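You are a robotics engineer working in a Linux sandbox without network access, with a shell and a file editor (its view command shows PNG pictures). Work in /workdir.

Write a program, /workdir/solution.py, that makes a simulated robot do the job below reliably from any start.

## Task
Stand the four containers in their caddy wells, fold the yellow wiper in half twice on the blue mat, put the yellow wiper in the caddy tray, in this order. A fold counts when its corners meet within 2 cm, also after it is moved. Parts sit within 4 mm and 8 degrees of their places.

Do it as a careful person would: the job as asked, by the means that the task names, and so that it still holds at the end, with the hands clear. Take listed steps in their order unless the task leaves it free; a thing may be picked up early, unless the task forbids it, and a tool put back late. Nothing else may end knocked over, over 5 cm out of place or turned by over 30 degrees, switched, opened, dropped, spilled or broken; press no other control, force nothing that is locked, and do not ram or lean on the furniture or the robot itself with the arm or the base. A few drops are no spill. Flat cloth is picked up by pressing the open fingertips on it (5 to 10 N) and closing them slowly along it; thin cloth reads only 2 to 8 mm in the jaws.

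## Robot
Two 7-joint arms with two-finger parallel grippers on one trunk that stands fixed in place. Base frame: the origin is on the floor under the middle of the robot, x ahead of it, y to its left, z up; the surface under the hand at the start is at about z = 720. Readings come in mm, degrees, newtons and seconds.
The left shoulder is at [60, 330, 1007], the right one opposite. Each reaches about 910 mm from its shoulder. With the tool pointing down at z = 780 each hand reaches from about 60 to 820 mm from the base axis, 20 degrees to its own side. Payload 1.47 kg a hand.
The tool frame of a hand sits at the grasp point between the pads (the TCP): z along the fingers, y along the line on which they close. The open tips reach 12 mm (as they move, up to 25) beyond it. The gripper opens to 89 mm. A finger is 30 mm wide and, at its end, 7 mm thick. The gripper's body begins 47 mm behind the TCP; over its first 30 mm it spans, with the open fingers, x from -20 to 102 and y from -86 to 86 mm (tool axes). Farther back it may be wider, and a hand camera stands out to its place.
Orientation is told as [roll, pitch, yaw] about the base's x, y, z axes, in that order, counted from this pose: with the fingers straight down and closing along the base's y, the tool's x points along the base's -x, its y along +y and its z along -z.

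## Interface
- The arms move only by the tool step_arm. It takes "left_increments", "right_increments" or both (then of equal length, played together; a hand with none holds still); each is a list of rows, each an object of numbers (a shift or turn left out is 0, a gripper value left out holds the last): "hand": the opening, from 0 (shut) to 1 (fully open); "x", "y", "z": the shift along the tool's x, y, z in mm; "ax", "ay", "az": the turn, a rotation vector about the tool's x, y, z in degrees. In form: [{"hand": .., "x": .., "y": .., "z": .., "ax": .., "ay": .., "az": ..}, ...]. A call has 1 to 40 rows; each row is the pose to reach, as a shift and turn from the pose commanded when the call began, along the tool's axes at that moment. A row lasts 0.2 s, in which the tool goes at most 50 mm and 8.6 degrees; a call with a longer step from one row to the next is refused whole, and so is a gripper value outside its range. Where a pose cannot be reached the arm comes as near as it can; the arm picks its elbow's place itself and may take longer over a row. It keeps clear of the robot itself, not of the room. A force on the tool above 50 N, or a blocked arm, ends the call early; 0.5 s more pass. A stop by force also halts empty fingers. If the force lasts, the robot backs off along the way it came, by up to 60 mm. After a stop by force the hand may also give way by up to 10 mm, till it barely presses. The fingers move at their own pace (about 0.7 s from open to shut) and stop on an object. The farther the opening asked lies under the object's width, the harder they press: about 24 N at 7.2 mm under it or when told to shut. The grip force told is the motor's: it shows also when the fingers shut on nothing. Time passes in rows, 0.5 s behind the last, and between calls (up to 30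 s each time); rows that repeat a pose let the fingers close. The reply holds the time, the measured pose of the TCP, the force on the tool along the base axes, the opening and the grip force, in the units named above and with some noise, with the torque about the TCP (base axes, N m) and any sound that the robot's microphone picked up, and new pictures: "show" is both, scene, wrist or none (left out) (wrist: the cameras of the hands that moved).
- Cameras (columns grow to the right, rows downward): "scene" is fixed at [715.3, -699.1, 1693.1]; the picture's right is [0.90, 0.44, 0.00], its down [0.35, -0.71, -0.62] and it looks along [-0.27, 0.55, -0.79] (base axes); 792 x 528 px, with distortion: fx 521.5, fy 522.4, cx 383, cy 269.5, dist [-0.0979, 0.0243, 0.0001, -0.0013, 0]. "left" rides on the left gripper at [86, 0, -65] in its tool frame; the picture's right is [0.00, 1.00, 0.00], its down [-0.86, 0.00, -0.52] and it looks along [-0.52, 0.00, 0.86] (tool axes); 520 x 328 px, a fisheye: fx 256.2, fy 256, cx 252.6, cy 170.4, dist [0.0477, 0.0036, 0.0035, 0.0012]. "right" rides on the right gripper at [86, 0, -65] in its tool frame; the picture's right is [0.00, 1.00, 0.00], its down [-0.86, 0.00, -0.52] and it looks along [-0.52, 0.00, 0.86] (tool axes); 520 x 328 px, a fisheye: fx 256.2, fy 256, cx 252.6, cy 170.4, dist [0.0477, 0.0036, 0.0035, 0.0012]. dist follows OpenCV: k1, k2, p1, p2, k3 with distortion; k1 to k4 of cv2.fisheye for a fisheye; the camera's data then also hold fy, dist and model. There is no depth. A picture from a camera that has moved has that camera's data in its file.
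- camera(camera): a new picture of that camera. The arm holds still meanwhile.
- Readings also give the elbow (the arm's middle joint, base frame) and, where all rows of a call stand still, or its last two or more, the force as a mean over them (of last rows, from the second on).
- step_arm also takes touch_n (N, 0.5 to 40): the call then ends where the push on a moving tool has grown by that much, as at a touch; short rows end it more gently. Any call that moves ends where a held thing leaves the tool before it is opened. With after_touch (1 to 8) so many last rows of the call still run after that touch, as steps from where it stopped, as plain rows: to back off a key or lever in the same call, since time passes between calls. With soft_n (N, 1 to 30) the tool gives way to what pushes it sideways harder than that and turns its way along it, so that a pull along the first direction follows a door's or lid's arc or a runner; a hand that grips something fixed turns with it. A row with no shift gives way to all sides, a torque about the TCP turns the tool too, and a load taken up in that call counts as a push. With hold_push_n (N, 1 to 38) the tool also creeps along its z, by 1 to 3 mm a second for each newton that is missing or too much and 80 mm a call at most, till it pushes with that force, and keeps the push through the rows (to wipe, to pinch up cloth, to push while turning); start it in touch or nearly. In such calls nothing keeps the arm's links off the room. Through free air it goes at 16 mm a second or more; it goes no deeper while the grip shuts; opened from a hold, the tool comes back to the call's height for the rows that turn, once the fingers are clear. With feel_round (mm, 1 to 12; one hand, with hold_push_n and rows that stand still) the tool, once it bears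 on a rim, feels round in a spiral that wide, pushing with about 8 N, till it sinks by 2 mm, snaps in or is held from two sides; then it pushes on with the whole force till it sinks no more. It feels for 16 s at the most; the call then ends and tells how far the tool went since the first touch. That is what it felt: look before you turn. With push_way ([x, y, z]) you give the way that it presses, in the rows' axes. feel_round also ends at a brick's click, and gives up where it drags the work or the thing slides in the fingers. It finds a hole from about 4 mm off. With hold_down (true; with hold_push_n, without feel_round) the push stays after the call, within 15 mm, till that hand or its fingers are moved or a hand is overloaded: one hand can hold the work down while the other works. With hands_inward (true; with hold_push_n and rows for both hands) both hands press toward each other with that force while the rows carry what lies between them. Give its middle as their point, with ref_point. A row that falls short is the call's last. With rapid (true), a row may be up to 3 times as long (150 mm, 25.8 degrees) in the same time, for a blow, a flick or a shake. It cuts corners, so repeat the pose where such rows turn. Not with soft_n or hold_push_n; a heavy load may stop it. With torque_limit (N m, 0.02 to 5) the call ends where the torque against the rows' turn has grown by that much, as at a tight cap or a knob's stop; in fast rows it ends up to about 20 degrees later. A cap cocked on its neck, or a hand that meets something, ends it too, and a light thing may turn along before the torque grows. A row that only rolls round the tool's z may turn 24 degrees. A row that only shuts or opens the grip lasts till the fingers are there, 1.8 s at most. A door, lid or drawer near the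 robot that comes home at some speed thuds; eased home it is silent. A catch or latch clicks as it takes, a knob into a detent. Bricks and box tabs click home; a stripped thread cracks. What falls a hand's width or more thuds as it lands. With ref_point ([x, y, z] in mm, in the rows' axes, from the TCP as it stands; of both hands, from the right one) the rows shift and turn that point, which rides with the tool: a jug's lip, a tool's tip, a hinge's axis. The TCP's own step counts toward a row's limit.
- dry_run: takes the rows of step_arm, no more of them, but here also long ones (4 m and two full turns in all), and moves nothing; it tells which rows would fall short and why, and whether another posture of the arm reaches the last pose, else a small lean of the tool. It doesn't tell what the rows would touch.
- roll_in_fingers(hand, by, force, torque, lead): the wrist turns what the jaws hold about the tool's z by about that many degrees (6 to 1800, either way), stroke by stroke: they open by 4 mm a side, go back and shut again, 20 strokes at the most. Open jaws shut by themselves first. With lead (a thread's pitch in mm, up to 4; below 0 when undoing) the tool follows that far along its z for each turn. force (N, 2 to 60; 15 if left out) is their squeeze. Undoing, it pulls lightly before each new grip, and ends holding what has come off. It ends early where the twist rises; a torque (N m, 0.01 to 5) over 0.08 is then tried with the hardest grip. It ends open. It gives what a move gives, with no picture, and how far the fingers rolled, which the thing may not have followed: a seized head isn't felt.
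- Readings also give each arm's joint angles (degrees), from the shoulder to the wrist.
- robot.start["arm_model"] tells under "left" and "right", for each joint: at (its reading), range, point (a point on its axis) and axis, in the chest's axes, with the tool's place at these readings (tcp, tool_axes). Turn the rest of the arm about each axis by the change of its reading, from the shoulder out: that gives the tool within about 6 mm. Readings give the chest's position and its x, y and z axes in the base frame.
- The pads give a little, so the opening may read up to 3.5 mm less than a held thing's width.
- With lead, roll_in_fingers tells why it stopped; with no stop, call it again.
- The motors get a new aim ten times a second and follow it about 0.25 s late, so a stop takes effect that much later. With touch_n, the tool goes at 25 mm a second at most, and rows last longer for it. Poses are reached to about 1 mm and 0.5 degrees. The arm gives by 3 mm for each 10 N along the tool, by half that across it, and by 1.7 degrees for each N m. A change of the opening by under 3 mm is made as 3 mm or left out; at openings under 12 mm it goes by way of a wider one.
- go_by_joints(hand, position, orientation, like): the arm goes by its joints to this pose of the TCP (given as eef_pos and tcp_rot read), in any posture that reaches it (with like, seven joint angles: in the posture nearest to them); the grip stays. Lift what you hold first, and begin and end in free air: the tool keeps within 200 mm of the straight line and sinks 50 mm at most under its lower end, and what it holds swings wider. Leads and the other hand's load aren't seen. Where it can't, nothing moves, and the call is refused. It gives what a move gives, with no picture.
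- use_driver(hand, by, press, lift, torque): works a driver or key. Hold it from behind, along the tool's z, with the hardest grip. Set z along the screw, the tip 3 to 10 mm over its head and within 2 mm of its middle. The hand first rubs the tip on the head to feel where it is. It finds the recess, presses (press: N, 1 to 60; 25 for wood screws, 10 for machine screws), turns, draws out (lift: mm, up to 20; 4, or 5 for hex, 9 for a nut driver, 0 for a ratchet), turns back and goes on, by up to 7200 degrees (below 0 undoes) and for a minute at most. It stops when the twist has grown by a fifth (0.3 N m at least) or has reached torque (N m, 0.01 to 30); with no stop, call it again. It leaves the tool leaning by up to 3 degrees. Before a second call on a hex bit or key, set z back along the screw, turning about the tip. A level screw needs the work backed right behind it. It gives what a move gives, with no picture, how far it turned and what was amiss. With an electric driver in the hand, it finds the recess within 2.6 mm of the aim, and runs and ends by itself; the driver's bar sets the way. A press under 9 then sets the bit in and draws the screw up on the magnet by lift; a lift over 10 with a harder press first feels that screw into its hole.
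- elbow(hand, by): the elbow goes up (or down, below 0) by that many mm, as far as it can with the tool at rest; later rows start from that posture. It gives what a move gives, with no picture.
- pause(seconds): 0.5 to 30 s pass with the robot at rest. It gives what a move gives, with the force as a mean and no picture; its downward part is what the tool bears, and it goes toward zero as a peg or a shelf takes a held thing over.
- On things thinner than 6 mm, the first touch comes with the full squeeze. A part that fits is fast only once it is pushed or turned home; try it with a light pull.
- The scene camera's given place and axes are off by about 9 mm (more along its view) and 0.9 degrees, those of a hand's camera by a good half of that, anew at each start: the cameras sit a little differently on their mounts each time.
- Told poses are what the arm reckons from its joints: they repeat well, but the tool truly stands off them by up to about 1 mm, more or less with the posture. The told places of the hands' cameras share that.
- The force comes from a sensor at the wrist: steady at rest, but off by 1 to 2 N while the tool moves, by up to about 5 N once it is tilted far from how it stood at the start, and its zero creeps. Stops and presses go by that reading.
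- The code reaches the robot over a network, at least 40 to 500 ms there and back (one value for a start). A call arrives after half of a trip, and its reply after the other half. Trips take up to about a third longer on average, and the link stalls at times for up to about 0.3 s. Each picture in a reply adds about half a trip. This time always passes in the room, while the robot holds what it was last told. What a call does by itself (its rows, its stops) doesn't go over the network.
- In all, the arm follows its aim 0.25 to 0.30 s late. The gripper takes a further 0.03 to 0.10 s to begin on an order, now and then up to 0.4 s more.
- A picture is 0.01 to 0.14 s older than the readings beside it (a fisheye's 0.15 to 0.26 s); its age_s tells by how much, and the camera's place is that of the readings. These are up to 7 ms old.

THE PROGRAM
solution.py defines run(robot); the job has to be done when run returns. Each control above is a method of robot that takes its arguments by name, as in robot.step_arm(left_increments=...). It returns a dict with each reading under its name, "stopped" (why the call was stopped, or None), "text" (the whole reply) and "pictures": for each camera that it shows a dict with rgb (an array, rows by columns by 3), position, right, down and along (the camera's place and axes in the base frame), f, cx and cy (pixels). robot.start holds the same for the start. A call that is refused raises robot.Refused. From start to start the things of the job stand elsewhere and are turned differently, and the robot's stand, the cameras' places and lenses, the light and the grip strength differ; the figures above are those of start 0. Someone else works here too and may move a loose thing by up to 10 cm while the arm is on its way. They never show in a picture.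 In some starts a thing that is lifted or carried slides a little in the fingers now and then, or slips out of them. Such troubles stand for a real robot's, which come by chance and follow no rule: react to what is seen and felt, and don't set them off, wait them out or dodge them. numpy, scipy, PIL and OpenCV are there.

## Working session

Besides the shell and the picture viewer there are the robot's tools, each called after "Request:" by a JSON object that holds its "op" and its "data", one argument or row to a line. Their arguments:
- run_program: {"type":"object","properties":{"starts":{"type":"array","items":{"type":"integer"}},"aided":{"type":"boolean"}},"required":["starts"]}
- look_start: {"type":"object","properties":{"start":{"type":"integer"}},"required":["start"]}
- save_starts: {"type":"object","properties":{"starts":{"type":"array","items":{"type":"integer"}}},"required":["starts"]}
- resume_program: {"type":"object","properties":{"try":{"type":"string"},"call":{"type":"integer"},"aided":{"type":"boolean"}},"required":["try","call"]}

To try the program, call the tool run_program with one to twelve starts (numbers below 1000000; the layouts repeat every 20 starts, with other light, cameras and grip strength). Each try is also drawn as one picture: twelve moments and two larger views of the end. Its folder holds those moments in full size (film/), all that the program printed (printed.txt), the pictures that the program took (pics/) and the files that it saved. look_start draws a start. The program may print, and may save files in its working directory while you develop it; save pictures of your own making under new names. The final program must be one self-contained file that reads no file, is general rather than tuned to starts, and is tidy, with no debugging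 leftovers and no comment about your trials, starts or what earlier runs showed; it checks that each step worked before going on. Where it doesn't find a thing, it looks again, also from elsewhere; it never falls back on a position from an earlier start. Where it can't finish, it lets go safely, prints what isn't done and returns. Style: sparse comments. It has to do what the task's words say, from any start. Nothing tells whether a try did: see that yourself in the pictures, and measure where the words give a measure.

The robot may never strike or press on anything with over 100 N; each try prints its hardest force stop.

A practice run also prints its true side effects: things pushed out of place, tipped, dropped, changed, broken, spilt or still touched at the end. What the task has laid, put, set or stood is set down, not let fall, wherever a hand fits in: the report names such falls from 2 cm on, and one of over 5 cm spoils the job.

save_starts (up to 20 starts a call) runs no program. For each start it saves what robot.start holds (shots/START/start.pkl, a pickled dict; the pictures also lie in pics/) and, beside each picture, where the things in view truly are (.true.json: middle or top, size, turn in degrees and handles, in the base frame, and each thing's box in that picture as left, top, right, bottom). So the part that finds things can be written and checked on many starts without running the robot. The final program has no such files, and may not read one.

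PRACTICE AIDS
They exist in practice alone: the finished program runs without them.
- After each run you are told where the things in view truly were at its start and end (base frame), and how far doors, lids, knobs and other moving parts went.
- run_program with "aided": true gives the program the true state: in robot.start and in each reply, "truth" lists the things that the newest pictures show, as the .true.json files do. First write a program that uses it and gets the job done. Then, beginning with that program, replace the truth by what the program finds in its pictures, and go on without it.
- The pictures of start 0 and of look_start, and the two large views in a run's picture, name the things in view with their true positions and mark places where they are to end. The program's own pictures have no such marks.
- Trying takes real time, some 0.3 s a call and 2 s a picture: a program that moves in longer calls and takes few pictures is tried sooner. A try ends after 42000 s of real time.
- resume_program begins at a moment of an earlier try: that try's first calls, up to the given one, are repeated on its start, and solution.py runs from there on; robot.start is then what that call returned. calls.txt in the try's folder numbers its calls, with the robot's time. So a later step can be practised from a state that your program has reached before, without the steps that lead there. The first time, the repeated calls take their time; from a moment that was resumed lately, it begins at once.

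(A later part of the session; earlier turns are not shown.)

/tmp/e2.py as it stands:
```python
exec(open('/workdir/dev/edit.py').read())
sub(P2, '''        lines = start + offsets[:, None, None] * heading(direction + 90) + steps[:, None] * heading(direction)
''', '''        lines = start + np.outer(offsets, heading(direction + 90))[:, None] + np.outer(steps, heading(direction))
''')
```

View /workdir/dev/m.png

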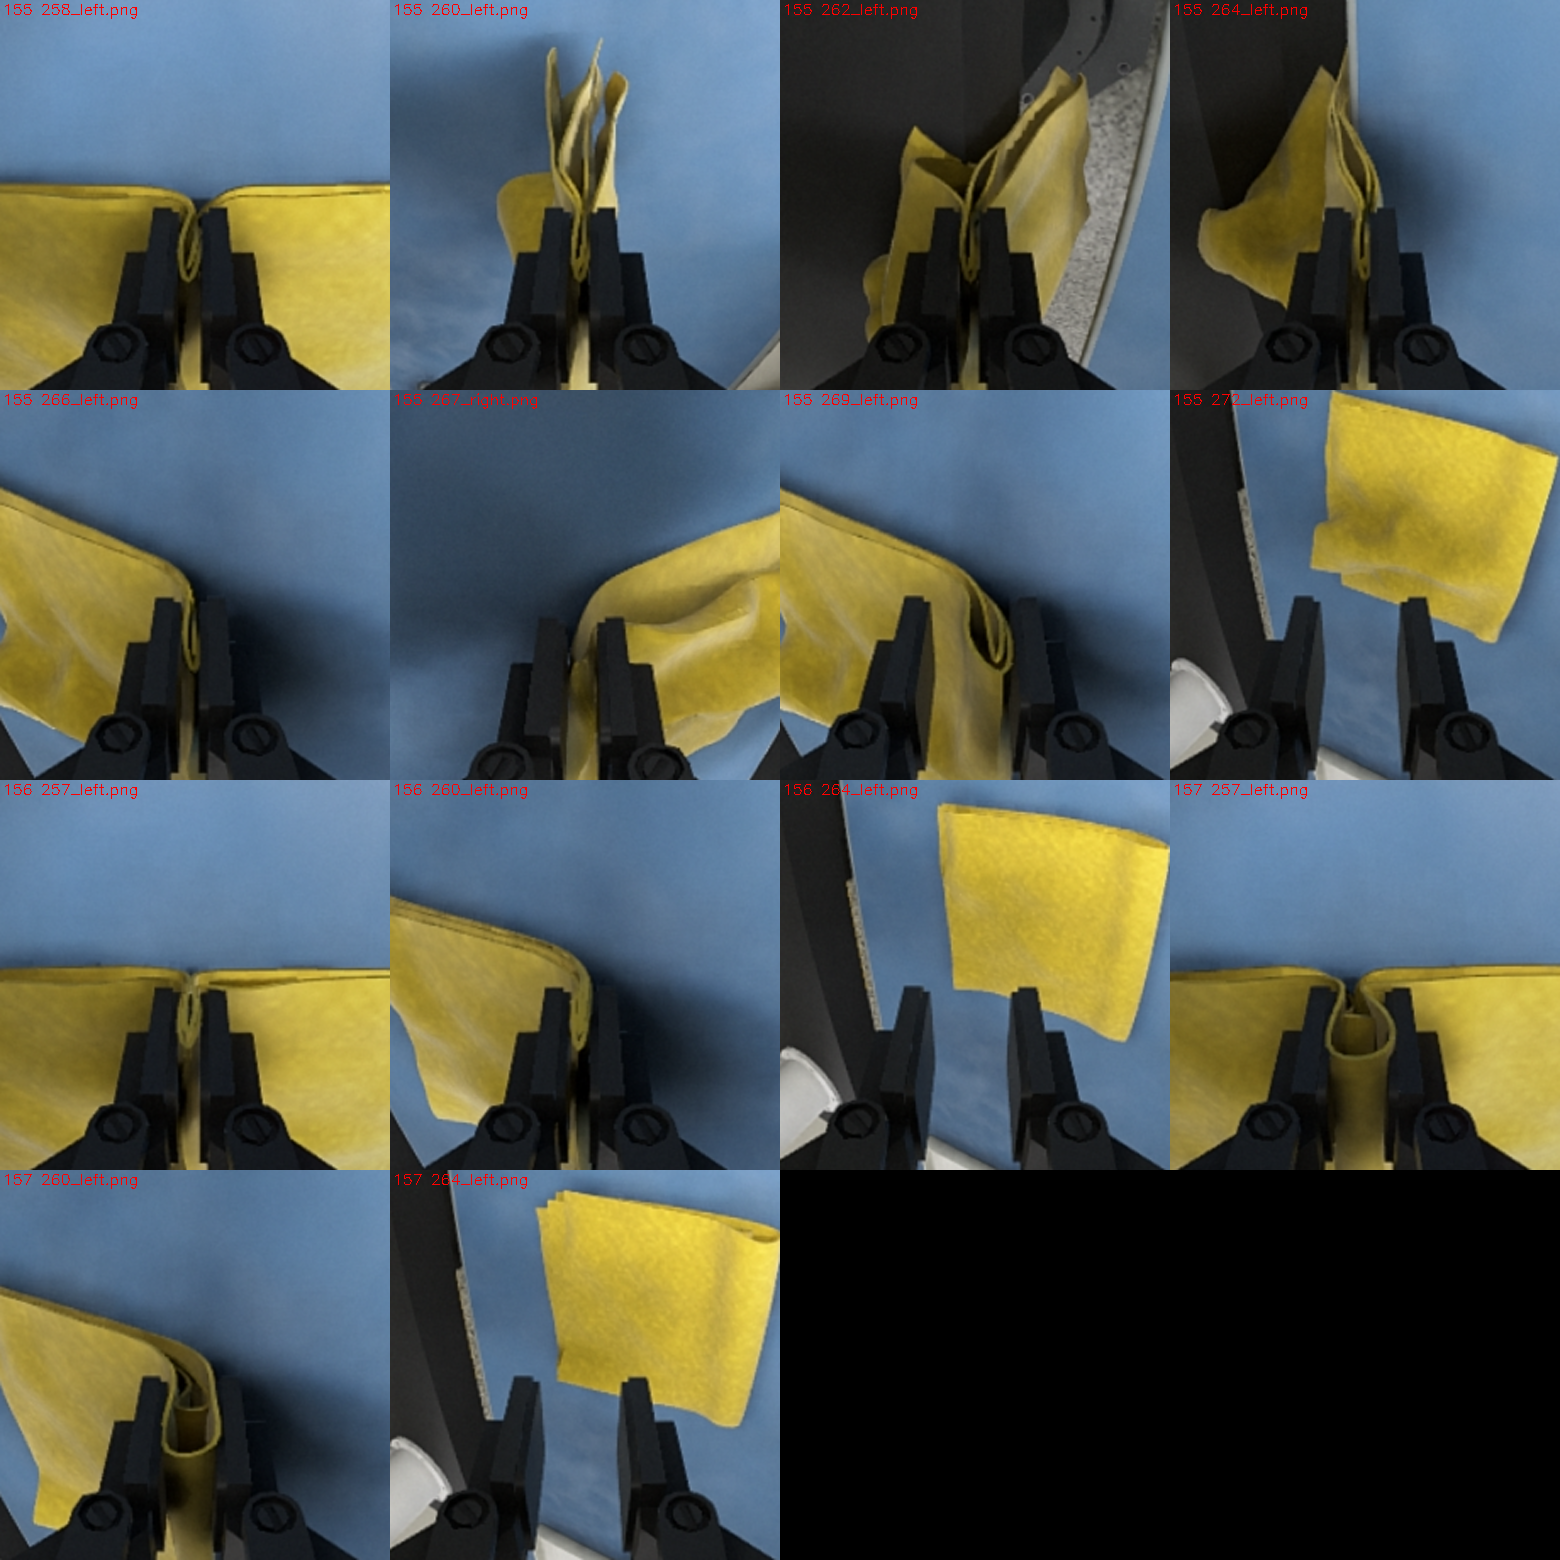

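```bash
cd /workdir; wc -l src/*.py; cat src/p4_cloth.py | head -420
```

```text
   290 src/p1_base.py
   471 src/p2_vision.py
   686 src/p3_bench.py
   672 src/p4_cloth.py
  2119 total


# ---------------------------------------------------------------- the wiper

NARROW_OPENING, PINCH_OPENING, WIDE_OPENING = 38.0, 44.0, 80.0
HANG_HEIGHT, BUNDLE_RADIUS, DIAGONAL = 312.0, 56.0, 325.0
# Near a corner's tip the fingers gather all the layers that lie there, a narrow pinch farther in only the top one.
TIP_DEPTH, TOP_LAYER_DEPTH = 18.0, 44.0
SPREAD_ROUNDS, WORK_SECONDS = 20, 5400
# What the jaws read on a ridge that is surely one layer, on any clean ridge of one layer, and on one of two layers.
TOP_LAYER, ONE_LAYER, TWO_LAYERS = (1.8, 3.05), (1.7, 3.8), (3.3, 8.6)

# The fingertips of both hands, on a line that runs from the right to the left one. `left` and `right` are the yaws
# counted from that line, so that 0 and 180 have the cameras face each other; `lean` tips the fingers across the line
# and `splay` toward each other.
Pair = namedtuple("Pair", "x y line gap height left right lean splay", defaults=(0.0, 0.0))

# A place to take the wiper: `out` points away from the cloth, `belief` is how likely it is one of its own corners.
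Hold = namedtuple("Hold", "tip out depth belief")


def pair_poses(pair):
    poses = {}
    for hand in HANDS:
        out = SIDE[hand] * heading(pair.line)
        upright = over_mat(pair[:2] + pair.gap / 2 * out, pair.height, pair.line + getattr(pair, hand))
        poses[hand] = tilted(upright, pair.lean * heading(pair.line - 90) - pair.splay * out)
    return poses


def pair_of(left, right):
    middle, across = (fingertips(left) + fingertips(right)) / 2, (fingertips(left) - fingertips(right))[:2]
    line = wrap(bearing(across) - 90) + 90
    return Pair(*middle[:2], line, norm(across), middle[2] - MAT_Z, left.yaw - line, right.yaw - line)


def shifted(pair, ahead, **changes):
    """The pair, moved across its line."""
    x, y = np.array(pair[:2]) + ahead * heading(pair.line - 90)
    return pair._replace(x=x, y=y, **changes)


def splay_for(gap):
    return 0.3 * max(236 - gap, 0)


def hands_apart(poses):
    """Whether two upright hands, each taken as four discs, keep clear of each other and of the other arm."""
    for hand, other in itertools.permutations(HANDS):
        arm = np.linspace(SHOULDER[other][:2], poses[other][:2], 20)
        if norm(arm - poses[hand][:2]).min() < 0.6 * (arm_span(other, poses[other]) - 350):
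            return False
    centres, radii = np.array([(0, 0), (-68, 0), (0, 62), (0, -62)]), np.array([60, 44, 30, 30])
    left, right = (pose[:2] + turned(centres, pose.yaw) for pose in poses.values())
    return (norm(left[:, None] - right) > radii[:, None] + radii).all()


class Wiper:
    """Looks at the wiper and handles it with one hand or both."""

    def __init__(self, bench):
        self.bench, self.arms = bench, bench.arms
        self.spot = bench.heap.mean(0) if len(bench.heap) else np.array([bench.middle, 0.0])
        self.near_edge = bench.middle - MAT_DEPTH / 2
        bench.heap = np.zeros((0, 2))

    @property
    def lane(self):
        """The y at which the open wiper lies clear of the caddy."""
        return max(0.0, self.bench.obstacles()[:, 1].max() + 224)

    def look(self, hands=HANDS):
        """The wiper's outline, from over its middle."""
        elsewhere = [np.array([self.bench.middle - 30, y]) for y in (-250, 300, 30)]
        for attempt in range(7):
            options = [(h, view_pose(self.spot, 400 + 10 * attempt, yaw)) for h in hands for yaw in (180, 150, 210)]
            hand, pose = max(options, key=lambda o: min(reach_margin(*o), 40) - 0.1 * abs(o[1].yaw - 180) - SIDE[o[0]])
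            self.make_room([OTHER[hand]], self.spot[1])
            view = self.bench.look_from({hand: within_reach(hand, pose)})[hand]
            try:
                outline = Outline(view, self.spot, self.near_edge, self.bench.ground(self.spot) + 2)
            except Trouble:
                if not elsewhere:
                    raise
                self.spot = elsewhere.pop()
                continue
            shift, self.spot = norm(outline.middle - self.spot), outline.middle
            show(outline)  #D
            if shift < 90 and (outline.shown(outline.points, 3).all() or attempt > 2):
                return outline
        raise Trouble("the wiper cannot be seen whole")

    def make_room(self, hands, y):
        """Take these hands well to their own sides of y."""
        aside = {h: self.arms.pose(h)._replace(x=400, y=y + 350 * SIDE[h], z=980, pitch=0, roll=0) for h in hands
                 if SIDE[h] * (self.arms.pose(h).y - y) < 330}
        self.arms.rise(aside, TRAVEL_Z)
        if aside:
            self.arms.move({h: p._replace(yaw=azimuth(h, p) + 180 + np.clip(wrist_turn(h, p), -110, 110))
                            for h, p in aside.items()}, speed=240)

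    def held(self, hand):
        return 0.7 < self.arms.width(hand) < 16

    def can_touch(self, hand, pose, opening=PINCH_OPENING):
        bench = self.bench
        return (reachable(hand, pose, 8, 150) and pose.x > self.near_edge + 8
                and bench.clearance([pose], opening, bench.obstacles())[0] > 4)

    def can_take(self, pair):
        return all(self.can_touch(h, pose) for h, pose in pair_poses(pair).items())

    def reach_down(self, poses, opening, travel=TRAVEL_Z):
        """Bring the fingertips to poses just over the wiper, from above."""
        arms = self.arms
        over = {h: p._replace(z=travel) for h, p in poses.items()}
        if len(poses) == 2:
            pair = pair_of(*over.values())
            over = pair_poses(pair._replace(gap=max(pair.gap, 250)))
        arms.rise(poses, travel)
        arms.raise_elbows()
        arms.go({h: within_reach(h, p) for h, p in over.items()}, opening=opening, speed=240)
        arms.raise_elbows()
        arms.go({h: p._replace(z=p.z + 45) for h, p in poses.items()})
        arms.go(poses, speed=90)

    def press(self, hands, push):
        """Close the fingers slowly, pressing them down with this force."""
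        arms, options = self.arms, {"hold_push_n": push} if push else {}
        for _ in range(3):
            start = max(arms.width(h) for h in hands)
            ramp = np.r_[[start] * 4, np.arange(start - 7, 13, -7), 0]
            if not arms.send({h: [{"hand": min(float(w) / JAW_SPAN, 1.0)} for w in ramp] for h in hands}, **options):
                break
        if min(arms.read(h, "gripper_force") for h in hands) < 12:
            arms.grip(hands, 0)
        note("  press", {h: (arms.width(h), float(arms.pose(h).z)) for h in hands})  #D

    def pinch(self, poses, opening=PINCH_OPENING, push=8):
        self.reach_down(poses, opening)
        self.press(poses, push)
        if not all(self.held(h) for h in poses):
            raise Trouble("the fingers gathered no cloth")

    def reads(self, hands, widths):
        return all(widths[0] < self.arms.width(h) < widths[1] for h in hands)

    def unpinch(self, hands, opening=PINCH_OPENING):
        """Open the fingers while pressing them down, which draws the ridge flat again."""
        ramp = np.r_[np.arange(14, opening, 7), opening + 5, opening + 5] / JAW_SPAN
        self.arms.send({h: [{"hand": min(float(w), 1.0)} for w in ramp] for h in hands}, hold_push_n=7)
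        for z in (765, 790):
            self.arms.rise(hands, z)

    def draw(self, hand, poses, speed=80.0):
        """Move one hand through these poses, holding the wiper."""
        for pose in poses:
            self.arms.go({hand: within_reach(hand, pose)}, speed=speed)
            if not self.held(hand):
                raise Trouble("the wiper slipped out")

    def pair(self):
        return pair_of(*(self.arms.pose(h) for h in HANDS))

    def sweep(self, pairs, speed=110.0, hands=HANDS):
        """Move the hands through these places, holding the wiper."""
        tracks = {h: [] for h in hands}
        for a, b in zip(np.array(pairs), np.array(pairs[1:])):
            way = Pair(*(b - a))
            turn = max(abs(way.line + way.left), abs(way.line + way.right), abs(way.line)) + norm(way[-2:])
            steps = int(np.ceil(max(norm([way.x, way.y, way.gap, way.height]) / (0.2 * speed), turn / 6, 1)))
            for share in np.linspace(0, 1, steps + 1)[1:]:
                for hand in hands:
                    tracks[hand].append(within_reach(hand, pair_poses(Pair(*(a + (b - a) * share)))[hand]))
        self.spot = np.array(pairs[-1][:2])
        if self.arms.play(tracks) or not all(self.held(h) for h in hands):
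            raise Trouble("the wiper slipped out")
        if any(norm(self.arms.read(h, "eef_pos") - tracks[h][-1][:3]) > 14 for h in hands):
            raise Trouble("the hands fell short")

    def over_the_edge(self, hang, low):
        """The way down in front of the bench and back over its edge, which wipes out hems and pleats."""
        back = hang._replace(x=self.near_edge - 45, line=90, lean=-22)
        return [back, back._replace(height=low), shifted(back, 150, height=min(low, 70))]

    def release(self, hands, opening=22.0):
        self.arms.grip(hands, opening)
        self.arms.rise(hands, TRAVEL_Z)

    def let_go(self):
        """Draw whatever is still held down onto the mat and open the hands."""
        arms = self.arms
        holding = [h for h in HANDS if self.held(h) and arms.pose(h).z > 790]
        free = [h for h in HANDS if h not in holding]
        if free:
            self.release(free, PINCH_OPENING)
        if holding:
            poses = {h: arms.pose(h) for h in holding}
            middle = np.mean([fingertips(p) for p in poses.values()], 0)
            shift = np.array([min(self.bench.middle, 560), self.lane + 60]) - middle[:2]
            shift = shift * min(1, (middle[2] - MAT_Z) / max(norm(shift), 1))
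            self.make_room(free, middle[1] + shift[1] / 2)
            arms.move({h: within_reach(h, Pose(*(p[:2] + shift), 765, *p[3:])) for h, p in poses.items()}, speed=110)
            self.spot = middle[:2] + shift / 2
            self.release(holding, PINCH_OPENING)
        arms.park(HANDS)


class Spreading:
    """Lays the wiper out hand over hand.

    Hung from one corner and any other place and then drawn onto the mat, it trails a neighbouring corner.
    The hand at the first corner keeps its hold while the other one takes that second corner.
    """

    def __init__(self, wiper):
        self.wiper, self.arms, self.bench = wiper, wiper.arms, wiper.bench
        self.chance = np.random.default_rng(0)
        self.holding = {}
        self.passes = self.span = 0
        self.crumpled, self.flapped = True, False

    @staticmethod
    def holds(outline, depth):
        """The tips of the outline, and places along it that are no corner."""
        points = outline.points
        found = [Hold(c.tip, bearing(-c.legs.sum(0)), depth if c.quality > 0.5 else TIP_DEPTH,
                      c.quality + 0.4 * (c.tip[0] < points[:, 0].min() + 25)) for c in outline.corners()]
        normals = bearing((np.roll(points, -20, 0) - np.roll(points, 20, 0)).T) - 90
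        return found + [Hold(p, out, 24, 0.0) for p, out in zip(points[::30], normals[::30])
                        if outline.at(outline.depth, [p - 24 * heading(out)])[0] > 17]

    def grips(self, hand, hold):
        """The poses in which this hand can take a hold, with its camera over the cloth."""
        spot = hold.tip - hold.depth * heading(hold.out)
        poses = (wound(hand, over_mat(spot, 8, hold.out + turn)) for turn in (0, 20, -20, 40, -40))
        return (pose for pose in poses if self.wiper.can_touch(hand, pose) and self.has_room(hand, pose))

    def has_room(self, hand, pose):
        if not self.holding:
            return True
        held = self.arms.pose(OTHER[hand])
        span = np.subtract(pose[:2], held[:2])
        return norm(span) > 145 and SIDE[hand] * span[1] > 0 and hands_apart({hand: pose, OTHER[hand]: held})

    def first_holds(self, outline, known):
        """Hands and holds: those known to be good, then the sides of a crumpled wiper or the tips of any other."""
        def worth(hold):
            return (-np.sign(hold.belief) if self.crumpled else min(hold.belief, 0.9)) + 0.1 * self.chance.normal()

        holds = sorted(self.holds(outline, TOP_LAYER_DEPTH), key=worth, reverse=True)
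        return [(hand, hold) for hold in known + holds for hand in HANDS]

    def next_holds(self, outline, anchor):
        """The free hand and its holds, first the one that is most likely the corner next to the held one."""
        held = self.arms.pose(anchor)[:2]

        def worth(hold):
            distance = norm(hold.tip - held)
            doubt = max(distance - 340, 0) / 80 + max(250 - distance, 0) / 300
            return hold.belief - doubt + 0.04 * self.chance.normal()

        holds = self.holds(outline, TOP_LAYER_DEPTH if self.span > DIAGONAL else TIP_DEPTH)
        return [(OTHER[anchor], hold) for hold in sorted(holds, key=worth, reverse=True)]

    def gather(self, hand, hold):
        """Pinch a single layer: wider if the fingers get too little, narrower and farther in if too much."""
        wiper, arms, pose = self.wiper, self.arms, next(self.grips(hand, hold))
        depth, opening = hold.depth, PINCH_OPENING if hold.depth < TOP_LAYER_DEPTH else NARROW_OPENING
        for attempt in range(4):
            spot = Pose(*(hold.tip - depth * heading(hold.out)), *pose[2:])
            if not attempt:
                wiper.reach_down({hand: spot}, opening, 840 if self.holding else TRAVEL_Z)
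            elif wiper.can_touch(hand, spot) and self.has_room(hand, spot):
                arms.move({hand: arms.pose(hand)._replace(z=spot.z)})
                wiper.unpinch([hand])
                arms.go({hand: spot._replace(z=785)}, opening=opening)
                arms.go({hand: spot}, speed=90)
            else:
                break
            wiper.press([hand], 7)
            arms.move({hand: spot._replace(z=spot.z + 22)}, speed=60)
            note("  lifted", depth, arms.width(hand), opening)  #D
            if wiper.reads([hand], TOP_LAYER) or self.crumpled and wiper.held(hand):
                break
            if arms.width(hand) < np.mean(TOP_LAYER):
                depth, opening = depth + 3, opening + 6
            else:
                depth, opening = max(depth + 11, TOP_LAYER_DEPTH), min(opening - 2, NARROW_OPENING)
        if not wiper.held(hand):
            raise Trouble("the fingers gathered no cloth")
        return wiper.reads([hand], TOP_LAYER)

    def take(self, options):
        """Take the first of these holds that is within reach."""
        hand, hold = next(((h, hold) for h, hold in options if any(self.grips(h, hold))), (None, None))
        if hand is None:
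            raise Trouble("the wiper cannot be taken where it lies")
        note("  HOLD", hand, hold.tip, hold.out, float(hold.belief), "depth", hold.depth, "true", nearest_true(hold.tip))  #D
        if not self.holding:
            self.arms.park([OTHER[hand]])
        belief = (hold.belief + 0.1) * (1 if self.gather(hand, hold) else 0.25)
        self.holding = {hand: belief, **{h: 0.3 * earlier for h, earlier in self.holding.items()}}
        self.crumpled = False

    def stretch(self, pair):
        """Draw the hands apart till the cloth between them is taut."""
        def pull():
            return (self.arms.read("right", "force") - self.arms.read("left", "force"))[:2] @ heading(pair.line) / 2
        slack = pull()
        while pull() - slack < 0.9 and pair.gap < 385:
            wider = pair._replace(gap=pair.gap + (6 if 245 < pair.gap < 285 else 10))
            self.wiper.sweep([pair, wider], 60)
            pair = wider
        note("  stretch", pair.gap, pull(), slack)  #D
        return pair._replace(gap=pair.gap - 7)

    def hang(self):
        """Lift the wiper so that it hangs free, and taut where both hands hold it."""
        wiper = self.wiper
        hang = Pair(wiper.near_edge / 2 + 280, wiper.lane + 80, 90, 260, HANG_HEIGHT, 0, 180)
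        newest = next(iter(self.holding))
        if len(self.holding) == 1:
            self.arms.park([OTHER[newest]])
            wiper.draw(newest, [self.arms.pose(newest)._replace(z=MAT_Z + 400), pair_poses(hang)[newest]], 150)
            return hang
        take = wiper.pair()
        gap, inward = take.gap - 15, getattr(hang, newest)
        high = take._replace(x=np.clip(take.x, 400, 560), height=190, gap=gap, splay=splay_for(gap))
        if self.flapped:
            hang = hang._replace(left=185, right=0)
        yaw = np.clip(getattr(take, newest), inward - 40, inward + 40)
        hang = hang._replace(gap=gap, splay=high.splay, **{newest: yaw})
        wiper.sweep([take, take._replace(height=50, splay=high.splay), high, hang], 130)
        return self.stretch(hang)

    def lay(self, hang, anchor):
        """Draw the hanging wiper over the bench's edge onto the mat."""
        wiper = self.wiper
        right = wiper.lane + (55 if anchor == "right" else max(140 - hang.gap, -85))
        start = hang._replace(y=right + hang.gap / 2, splay=splay_for(hang.gap))
        end = start._replace(x=min(wiper.near_edge + 325, 725 - np.clip(hang.gap - 280, 0, 70)), height=20)
        if "right" not in self.holding:
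            start, end = start._replace(y=start.y - 270), end._replace(y=end.y - 40)
        self.arms.raise_elbows(self.holding)
        wiper.sweep([hang, *wiper.over_the_edge(start, 120), end], hands=self.holding)
        wiper.spot = np.array(shifted(end, -135)[:2])
        return end

    def put_down(self, hand, end):
        """Let go of a hold, brushing it outward so that it comes to lie flat."""
        self.arms.grip([hand], 11 + self.arms.width(hand))
        clear = shifted(end, 24, gap=end.gap + 48, height=12)
        self.arms.move({hand: within_reach(hand, pair_poses(clear)[hand])}, speed=40)
        self.arms.grip([hand], 34)
        # Taut cloth can stay hooked on a fingertip, and drops off as the hand rises toward the other one.
        slack = clear._replace(gap=min(clear.gap, 450 - end.gap), height=156)
        self.arms.move({hand: within_reach(hand, pair_poses(slack)[hand])}, rest=1)
        del self.holding[hand]

    def draw_aside(self, anchor):
        """Swing the trailing end toward the free hand, and leave the cloth slack.

        An edge that was held at both ends lies folded over as a flap; turning the held corner inward undoes that fold.
        """
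        side, tip = SIDE[anchor], fingertips(self.arms.pose(anchor))[:2]
        way, yaw = np.clip(self.wiper.lane + 350 - tip[1], 40, 170), 180 + side * (60 if self.flapped else -125)
        out, slack = (over_mat(tip + [x, side * y], 20, yaw) for x, y in ((-15, way), (-27, way - 17)))
        self.wiper.draw(anchor, [out, tilted(slack, (0, -22 * (anchor == "left")))])

    def look_beside(self, anchor):
        wiper, hand = self.wiper, OTHER[anchor]
        spot = np.array([max(wiper.near_edge + 160, 420), self.arms.pose(anchor).y - 240 * SIDE[anchor]])
        self.arms.raise_elbows()
        view = self.bench.look_from({hand: within_reach(hand, view_pose(spot, 400, 180))})[hand]
        outline = Outline(view, spot, wiper.near_edge)
        show(outline)  #D
        return outline

    @staticmethod
    def crossing(outline, length):
        """The pair at both sides of the wiper, this far from its near edge; None unless that edge lies whole."""
        tips = sorted((c.tip for c in outline.corners() if c.quality > 0.4), key=lambda tip: tip[0])[:2]
        if len(tips) < 2 or abs(norm(tips[0] - tips[1]) - CLOTH + 3) > 10:
            return None
        ends = []
        for tip, way in zip(sorted(tips, key=lambda tip: -tip[1]), (-1, 1)):
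            side = np.roll(outline.points, -norm(outline.points - tip).argmin(), 0)[::way]
            ends.append(side[np.argmax(norm(side - tip) > length - 1)])
        left, right = ends
        return Pair(*(left + right) / 2, bearing(left - right), norm(left - right) - 28, 8, 180, 180)

    def midline(self, outline):
        """The pair at both ends of the middle line, if the wiper lies flat to well beyond it."""
        take, beyond = (self.crossing(outline, length) for length in (CLOTH / 2, 205))
        if take: note("  midline?", self.crossing(outline, 1).gap + 28, take.gap + 28, beyond.gap + 28, np.array(take))  #D
        flat = take and all(CLOTH - short < pair.gap + 28 < CLOTH + 4 for pair, short in ((take, 18), (beyond, 23)))
        return take if flat and self.wiper.can_take(take) else None

    def hemline(self, outline):
        take = self.crossing(outline, CLOTH / 8)
        wide = take and take.gap > 235 and outline.mask.sum() > 0.6 * CLOTH ** 2
        return take if wide and self.wiper.can_take(take) else None

    def turn_over(self, take):
        """Lift the wiper along its near edge, so that it hangs without pleats, and lay it out from there."""
        wiper = self.wiper
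        wiper.pinch(pair_poses(take))
        self.holding = dict.fromkeys(HANDS, 1.0)
        hang = take._replace(x=take.x + 40, line=90, gap=CLOTH - 30, height=275)
        wiper.sweep([wiper.pair(), take._replace(gap=hang.gap, height=50), hang])
        peek("turn hang")  #D
        self.lay(hang, "left")
        self.holding = {}
        wiper.release(HANDS, 34)

    def hand_over(self):
        """Lay the wiper out from the new hold, and keep only the better hold unless a whole edge has come to lie."""
        hang, anchor = self.hang(), max(self.holding, key=self.holding.get)
        peek("hang")  #D
```

```bash
cd /workdir; sed -n 420,700p src/p4_cloth.py; cat dev/m2.py; cat final.sh mk.sh
```

```text
        peek("hang")  #D
        end, self.span, self.flapped = self.lay(hang, anchor), hang.gap, False
        if len(self.holding) == 2:
            self.put_down(OTHER[anchor], end)
            if 185 < end.gap < 300:
                outline = self.look_beside(anchor)
                self.flapped = end.gap < 255 and outline.depth.max() > 85
                note("  FLAP", self.flapped, outline.depth.max(), bool(self.hemline(outline)))  #D
                if self.hemline(outline):
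                    self.put_down(anchor, end)
        if self.holding:
            self.draw_aside(anchor)

    def round(self, known):
        """Take a new hold and lay the wiper out again, unless it is ready to be folded."""
        if self.holding:
            self.passes += 1
            if self.passes > 6:
                raise Trouble("a pleat does not come out")
            anchor, = self.holding
            outline = self.look_beside(anchor)
            note("  BULK", outline.depth.max())  #D
            if outline.depth.max() > BUNDLE_RADIUS:
                self.take(self.next_holds(outline, anchor))
            elif self.passes > 1 and self.wiper.reads([anchor], TOP_LAYER):
                # What is rolled up between two hands unrolls when it hangs from one.
                self.passes = 0
            else:
                raise Trouble("the wiper lies in a bundle")
        else:
            outline, self.passes = self.wiper.look(), 0
            if take := self.midline(outline):
                return take
            if take := self.hemline(outline):
                return self.turn_over(take)
            self.take(self.first_holds(outline, known))
        return self.hand_over()

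    def run(self, known):
        """Spread the wiper, from a known hold if there is one; gives the pair that takes it for the first fold."""
        self.holding = {}
        for count in range(SPREAD_ROUNDS):
            note("ROUND", count, "t", self.arms.state["t"], self.holding); time_up(self.arms.state["t"] + (0 if count else 150))  #D
            try:
                if take := self.round([] if count else known):
                    return take
            except SETBACKS as trouble:
                note("TROUBLE", str(trouble), self.arms.state["t"]); dump(self.arms)  #D
                print(f"Taking the wiper anew, since {trouble}.")
                self.holding = {}
                self.wiper.let_go()
        raise Trouble("the wiper does not lie flat")


class Folding:
    """Folds the wiper in half by lifting it at both ends of the fold line and laying the halves down together."""

    def __init__(self, wiper):
        self.wiper, self.arms = wiper, wiper.arms

    def gather(self, take, opening, push, widths):
        """Pinch the fold line, and again if a ridge has jammed in the fingers or lacks a layer."""
        wiper = self.wiper
        wiper.pinch(pair_poses(take), opening, push)
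        for change in (-4, 2):
            if not wiper.reads(HANDS, widths):
                wiper.unpinch(HANDS, opening)
                wiper.pinch(pair_poses(take), opening + change, push)

    def first(self, take):
        """Leaves a strip that points away from the robot, with the fold on its right."""
        wiper = self.wiper
        self.gather(take, PINCH_OPENING, 8, ONE_LAYER)
        hang = take._replace(height=158, gap=CLOTH - 30)
        wiper.sweep([wiper.pair(), hang], 80)
        peek("fold hang")  #D
        radius, pivot = 228, max(wiper.lane - 20, wiper.near_edge - 320)
        high, low, _ = wiper.over_the_edge(hang._replace(y=pivot + radius), 55)
        arc = [Pair(*((low.x, pivot) + radius * heading(line)), line, *low[3:]) for line in np.linspace(90, 12, 14)]
        end = shifted(arc[-1], 50, height=12, lean=-25)
        wiper.sweep([hang, high, low], 120)
        wiper.sweep([*arc, end], 90)
        wiper.release(HANDS)
        wiper.spot = np.array(shifted(end, -62)[:2])

    def strip_middle(self):
        """The pair at both ends of the line across the strip's middle."""
        outline = self.wiper.look()
        middle, turn, size = outline.rectangle()
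        flaw = np.abs((np.abs(turned(outline.points - middle, -turn)) - size / 2).max(1)).max()
        spans("strip flaw %.1f" % flaw, turn, None, False)  #D
        if np.any(np.abs(size - [CLOTH, CLOTH / 2 - 2]) > 8) or flaw > 8:
            raise Trouble("the first fold is uneven")
        return Pair(*(middle - 2 * heading(turn + 90)), turn + 90, 114, 3, 180, 0, splay=1)

    def second(self):
        """Leaves a packet with the new fold on its far side. A wide pinch takes both layers alike."""
        wiper, take = self.wiper, self.strip_middle()
        variant()  #D
        self.gather(take, WIDE_OPENING, 6, TWO_LAYERS)
        wiper.bench.look("left"); spans("pinched v%d" % _D["n"], take.line - 90, take[:2], False)  #D
        hang = take._replace(height=150, splay=4)
        high, low, _ = wiper.over_the_edge(hang._replace(y=wiper.lane + 40), 55)
        laid = [shifted(low, ahead, height=13, lean=-30) for ahead in (130, 260)]
        wiper.sweep([take, hang, high, low, shifted(low, 70), *laid], 80)
        wiper.release(HANDS)
        wiper.spot = np.array(shifted(laid[-1], -50)[:2])


class Packet:
    """The twice folded wiper. Its diagonal runs from the closed corner to the tip, where the four loose ones lie."""

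    def __init__(self, wiper):
        self.wiper, self.arms, self.bench = wiper, wiper.arms, wiper.bench
        self.diagonal = 135.0
        self.outline = self.tip = self.stagger = None

    def is_square(self):
        self.outline = outline = self.wiper.look()
        _, turn, size = outline.rectangle()
        self.diagonal += wrap(turn + 45 - self.diagonal, 90)
        self.tip = outline.tips(self.diagonal).mean(0)
        inside = self.tip - 30 * heading(self.diagonal)
        width = sum(np.median(outline.extent(inside, self.diagonal + way, [-6, 0, 6])) for way in (-45, 135))
        self.stagger = max(width - CLOTH / 2 + 4, 0)
        note("  PACKET size", size, "stagger", self.stagger, "heel", norm(np.subtract(*outline.tips(self.diagonal + 90))), "diagonal", self.diagonal, "true", stack3(self))  #D
        return np.all(np.abs(size - CLOTH / 2) < 14)

    def at_tip(self, depth, height):
        return over_mat(self.tip - depth * heading(self.diagonal), height, self.diagonal)

    def measure(self, hand):
        """How far the corners are fanned out, seen from above, and how far one stands up, seen from low down."""
        bench, out, ground = self.bench, heading(self.diagonal), self.bench.ground(self.tip) + 1
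        self.wiper.make_room([OTHER[hand]], self.tip[1])
        poses = (view_pose(self.tip - 22 * out, 175, self.diagonal),
                 view_pose(self.tip - 165 * out, 80, self.diagonal, -25))
        above, low = (bench.look_from({hand: within_reach(hand, pose)}, rise=False)[hand] for pose in poses)
        self.arms.rise([hand], 800)
        top = Outline(above, self.tip, self.wiper.near_edge, ground)
        side = Outline(low, self.tip, self.wiper.near_edge, ground, palest=0.14)
        tips = top.tips(self.diagonal)
        self.tip = tips.mean(0)
        seen = side.extent(low.origin[:2], self.diagonal, np.arange(-24, 25, 2)).max(initial=1)
        curl = (1 - ((tips - low.origin[:2]) @ out).max() / seen) * (low.origin[2] - ground)
        spread = norm(tips[0] - tips[1])
        fan = max(spread, self.stagger, spread / 2 + top.setback(self.tip, self.diagonal))
        note("  MEASURE v%d fan" % _D["n"], spread, "curl", curl, "back", top.setback(self.tip, self.diagonal), "true", stack3(self))  #D
        return fan if top.is_plain(self.tip, self.diagonal) else np.inf, abs(curl)

    def smooth(self):
        """Stroke corners that stand up down toward the tip."""
        for depth, height, speed in ((36, 50, 200), (36, 11, 90), (8, 8, 40)):
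            self.arms.go({"left": self.at_tip(depth, height)._replace(yaw=self.diagonal + 90)}, speed=speed, opening=0)
        self.arms.send({"left": [{"z": 0.0}] * 8}, hold_push_n=1.8)
        self.arms.rise(["left"], 800)

    def tidy(self):
        """Bring the four corners together; tells whether they meet."""
        fan, curl = self.measure("left")
        for limit in (9, 12):
            if curl > limit and fan < 16:
                self.smooth()
                fan, curl = self.measure("left")
        apart = np.hypot(fan, curl)
        print(f"On the mat, the corners lie {apart:.0f} mm apart.")
        return apart < 20

    def store(self):
        """Draw the wiper by its closed corner low over the rim into the tray; tells whether it lies there folded."""
        wiper, bench = self.wiper, self.bench
        spot = self.outline.tips(self.diagonal + 180).mean(0) + 13 * heading(self.diagonal)
        wiper.make_room(["left"], spot[1])
        bench.look_at_caddy()
        wiper.pinch({"right": over_mat(spot, 6, self.diagonal)}, 70, 4)
        wiper.draw("right", [over_mat(spot, 30, self.diagonal)], 50)
        for goal in bench.caddy[:2] + turned([(-45, 190), (-40, -20), (-10, -58), (36, -72)], bench.caddy[2]):
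            way, track = bearing(spot - goal), []
            spots = np.linspace(spot, goal, int(norm(goal - spot) / 14) + 2)
            for spot in spots[1:]:
                self.diagonal += np.degrees(norm(spots[1] - spots[0]) / 125) * np.sin(np.radians(way - self.diagonal))
                track.append(within_reach("right", tilted(over_mat(spot, 36, self.diagonal), (12, 0)), 180))
            wiper.spot = spot + 85 * heading(self.diagonal)
            if self.arms.play({"right": track}) or not wiper.held("right"):
                raise Trouble("the wiper slipped out")
        wiper.draw("right", [track[-1]._replace(z=track[-1].z - 24)], 40)
        wiper.release(["right"], 40)
        if not (self.is_square() and bench.in_tray(self.outline.points, -4).all()):
            return False
        apart = np.hypot(*self.measure("right"))
        print(f"In the tray, the corners lie {apart:.0f} mm apart.")
        return apart < 17.5


def fold_and_store(bench):
    """Tells whether the wiper lies folded in the tray; a fold that has not come out is shaken open and made again."""
    wiper = Wiper(bench)
    spreading, folding, loose = Spreading(wiper), Folding(wiper), []
    while bench.arms.state["t"] < WORK_SECONDS:
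        try:
            take = spreading.run(loose)
            note("FLAT", wiper.arms.state["t"])  #D
            folding.first(take)
            folding.second()
            packet = Packet(wiper)
            if packet.is_square() and packet.tidy() and packet.is_square() and packet.store() and go_on():
                return True
            note("REDO", wiper.arms.state["t"])  #D
            print("Folding again, since the corners do not meet.")
            loose = [Hold(packet.tip + 66 * heading(packet.diagonal - 135), packet.diagonal, 50, 0.0)]
        except SETBACKS as trouble:
            note("TROUBLE", str(trouble), wiper.arms.state["t"]); dump(wiper.arms)  #D
            print(f"Trying again, since {trouble}.")
            loose = []
            wiper.let_go()
    return False


# ---------------------------------------------------------------- the job

def do_job(bench, to_do):
    """Work off the steps in their order, striking each from the list once it is seen to be done."""
    for shift in (0, 70, -40, 130):
        try:
            bench.survey(shift)
            break
        except SETBACKS as trouble:
            print(f"Looking again, since {trouble}.")
    else:
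        raise Trouble("the mat and the caddy were not found")
    containers = Containers(bench)
    containers.run()
    save_bench(bench); note("CLOTH", len(bench.seated), bench.arms.state["t"], bench.middle, bench.caddy)  #D
    for container in bench.seated:
        del to_do[container]
    if len(bench.seated) == len(CONTAINERS) and fold_and_store(bench):
        del to_do["wiper"]
        containers.confirm()
        to_do.update({c: f"the {c.name} has left its well" for c in CONTAINERS if c not in bench.seated})


def run(robot):
    bench = Bench(robot)
    to_do = {c: f"the {c.name} does not stand in its well" for c in CONTAINERS}
    to_do["wiper"] = "the wiper does not lie folded in the tray"
    try:
        do_job(bench, to_do)
    except (*SETBACKS, robot.Refused) as trouble:
        print(f"Giving up, since {trouble}.")
        Containers(bench).empty_hands()
    bench.arms.park(HANDS)
    note("RESULT", not to_do, bench.arms.state["t"])  #D
    print("Not done: " + "; ".join(to_do.values()) + "." if to_do else "Done.")
SPREAD_ROUNDS, FOLD_TRIES, FOLDS_WANTED, TIME_CAP, VARIANTS = 24, 14, 3, 1350, [6]
_run = run
def run(robot):
    try:
        _run(robot)
    except TimeUp:
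        note("RESULT timeup")
    except Exception as t:
        import traceback; note("CRASH", traceback.format_exc()[-900:])
    note("wall", time.time() - _D["t0"])
#!/bin/sh
cd /workdir; cat src/p*.py | grep -v '#D$' | sed 's/ and go_on()//' > solution.py; python3 -m py_compile solution.py && python3 dev/lint.py
#!/bin/sh
cd /workdir; cat src/p*.py dev/dbg.py "$@" > solution.py; python3 -m py_compile solution.py
```

```bash
cd /workdir; cat dev/e2.py dev/e2c.py; cat dev/edit.py; cat dev/u3.py
```

```text
def run(robot):
    k = pick_case(CASES, FIRST)
    b = Bench(robot)
    b.mounts, b.middle, b.caddy, b.heap, *more = pickle.load(open("/workdir/runs/%s/bench.pkl" % TRY, "rb"))
    if more: b.gains, b.ends = more
    b.seated = set(CONTAINERS); _D["robot"], _D["aided"] = robot, True
    wiper = Wiper(b); arms = b.arms
    def local(tag, line, centre=None):
        b.look("left"); C = corners_true()[ORDER]; L = turned(C[:, :2] - (C[2, :2] if centre is None else centre), 90 - line)
        note(tag, str(np.c_[L, C[:, 2] - 720].T.round().astype(int).tolist()).replace(" ", ""), round(true_gap()), [arms.width(h) for h in HANDS])
    try:
        middle, turn = np.array(RECT[:2]), RECT[2]
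        out = k.get("out", 0)
        take = shifted(Pair(*(middle + (out / 2 - 2 + k.get("side", 0)) * heading(turn + 90)), turn + 90 + k.get("skew", 0), 114 + out, 3, 180, 0, splay=1), k.get("ahead", 0))
        arms.go(pair_poses(take), speed=90, opening=k.get("o"))
        wiper.press(HANDS, k.get("push", 6))
        local("pinched", take.line, take[:2])
        hang = take._replace(height=150, splay=4, gap=take.gap + k.get("pull", 0))
        high, low, _ = wiper.over_the_edge(hang._replace(y=wiper.lane + 40), 55)
        laid = [shifted(low, ahead, height=13, lean=-30) for ahead in (130, 260)]
        if k.get("watch"):
            wiper.sweep([take, hang], 80); local("hang", take.line)
            wiper.sweep([hang, high, low], 80); local("low", 90)
            wiper.sweep([low, shifted(low, 70)], 80); local("edge", 90)
            wiper.sweep([shifted(low, 70), *laid], 80)
        else:
            wiper.sweep([take, hang, high, low, shifted(low, 70), *laid], 80)
        local("laid", 90)
        if k.get("watch"): b.look("right"); arms.grip(HANDS, 22); local("open", 90)
        wiper.release(HANDS)
        local("END", 90)
    except Exception:
        import traceback; note("CRASH", traceback.format_exc()[-900:])
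    note("wall", time.time() - _D["t0"], time.ctime(), arms.state["t"])
TRY, RECT, ORDER = "146_start59", [398.6, 37.4, 11.76], [3, 0, 1, 2]
FIRST, CASES = 155, [dict(watch=1), dict(ahead=-3), dict(ahead=-6)]
import re
def sub(path, old, new):
    s = open(path).read()
    assert s.count(old) == 1, (path, s.count(old), old[:70])
    open(path, "w").write(s.replace(old, new))
def between(path, a, b, new):
    s = open(path).read()
    assert s.count(a) == 1, (path, s.count(a), a)
    i = s.index(a); j = s.index(b, i + 1)
    open(path, "w").write(s[:i] + new + s[j:])
P1, P2, P3, P4 = ("/workdir/src/" + n for n in ("p1_base.py", "p2_vision.py", "p3_bench.py", "p4_cloth.py"))
exec(open('/workdir/dev/rp.py').read())
import re
R=[]
for d in sorted(sum((glob.glob('/workdir/runs/%s_*'%r) for r in sys.argv[1:]),[])):
    if not os.path.exists(d+'/log.txt'): continue
    cur=None; last=None; turned_over=False
    for l in open(d+'/log.txt'):
        m=re.match(r'\s+T v(\d+) (\w+) (\[\[.*?\]\]) d',l)
        if 'T turn hang' in l: turned_over=True
        if 'T hang' in l: turned_over=False
        if l.strip().startswith('midline?'): mid=[float(x) for x in re.findall(r'-?[\d.]+',l)]
        if m: last=(int(m[1]),m[2],np.array(eval(m[3]),float))
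        if l.startswith('FLAT'): cur=dict(d=d,flat=last[2],mid=mid,to=turned_over,w=[],vf=last[0]); R.append(cur)
        if cur is None: continue
        if l.strip().startswith('rect'): rect=[float(x) for x in re.findall(r'-?[\d.]+',l)]
        if l.strip().startswith('press'): cur['w'].append(','.join(re.findall(r'\(([\d.-]+),',l)))
        if 'LOCAL strip' in l: cur['strip']=last[2]; cur['srect']=rect; cur['vs']=last[0]
        if 'VARIANT' in l: cur['var']=l.split(None,1)[1].strip()
        if 'LOCAL pinched' in l: cur['pinched']=np.array(eval(l[l.index('[['):]),float)
        if 'PACKET' in l:
            key='packet' if 'packet' not in cur else 'tray' if last[2][:,1].mean()<-100 else 'smoothed'
            cur[key]=last[2]; cur[key+'_d']=float(re.search(r'diagonal ([\d.]+)',l)[1]); cur[key+'_v']=last[0]
        if l.startswith(('REDO','TROUBLE','ROUND')): cur=None
out=[]
for r in R:
    if 'strip' not in r: continue
    S=turned(r['strip'][:,:2]-r['srect'][:2],-r['srect'][2]); outer=r['flat'][:,0]<np.median(r['flat'][:,0]); near=S[:,0]<0
    order=[np.flatnonzero((outer==o)&(near==n)) for o,n in((1,0),(0,0),(0,1),(1,1))]
    if any(len(o)!=1 for o in order): continue
    o=np.concatenate(order); r['o']=o; S=S[o]; r['S']=S
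    s='%s %s v%s ord%s | far %s near %s'%(r['d'][-11:].replace('_start','/'),'T' if r['to'] else '-',r.get('var'),''.join(map(str,o)),(S[0]-S[1]).round().astype(int),(S[3]-S[2]).round().astype(int))
    if 'pinched' in r: P=r['pinched'][o]; s+=' | pin %d %d c%d'%(P[0,0]-P[1,0],P[3,0]-P[2,0],P[1,0]+P[2,0])
    for k in('packet','tray'):
        if k in r:
            C=r[k][o]; L=np.c_[turned(C[:,:2]-C[2,:2],135-r[k+'_d']),C[:,2]-720]; r['L'+k]=L
            s+=' | x%s y%s z%s =%d'%(*[str(c.round().astype(int).tolist()).replace(' ','') for c in L.T],norm(C[:,None]-C).max())
    print(s); out.append(r)
pickle.dump(out,open('/tmp/folds.pkl','wb'))
```

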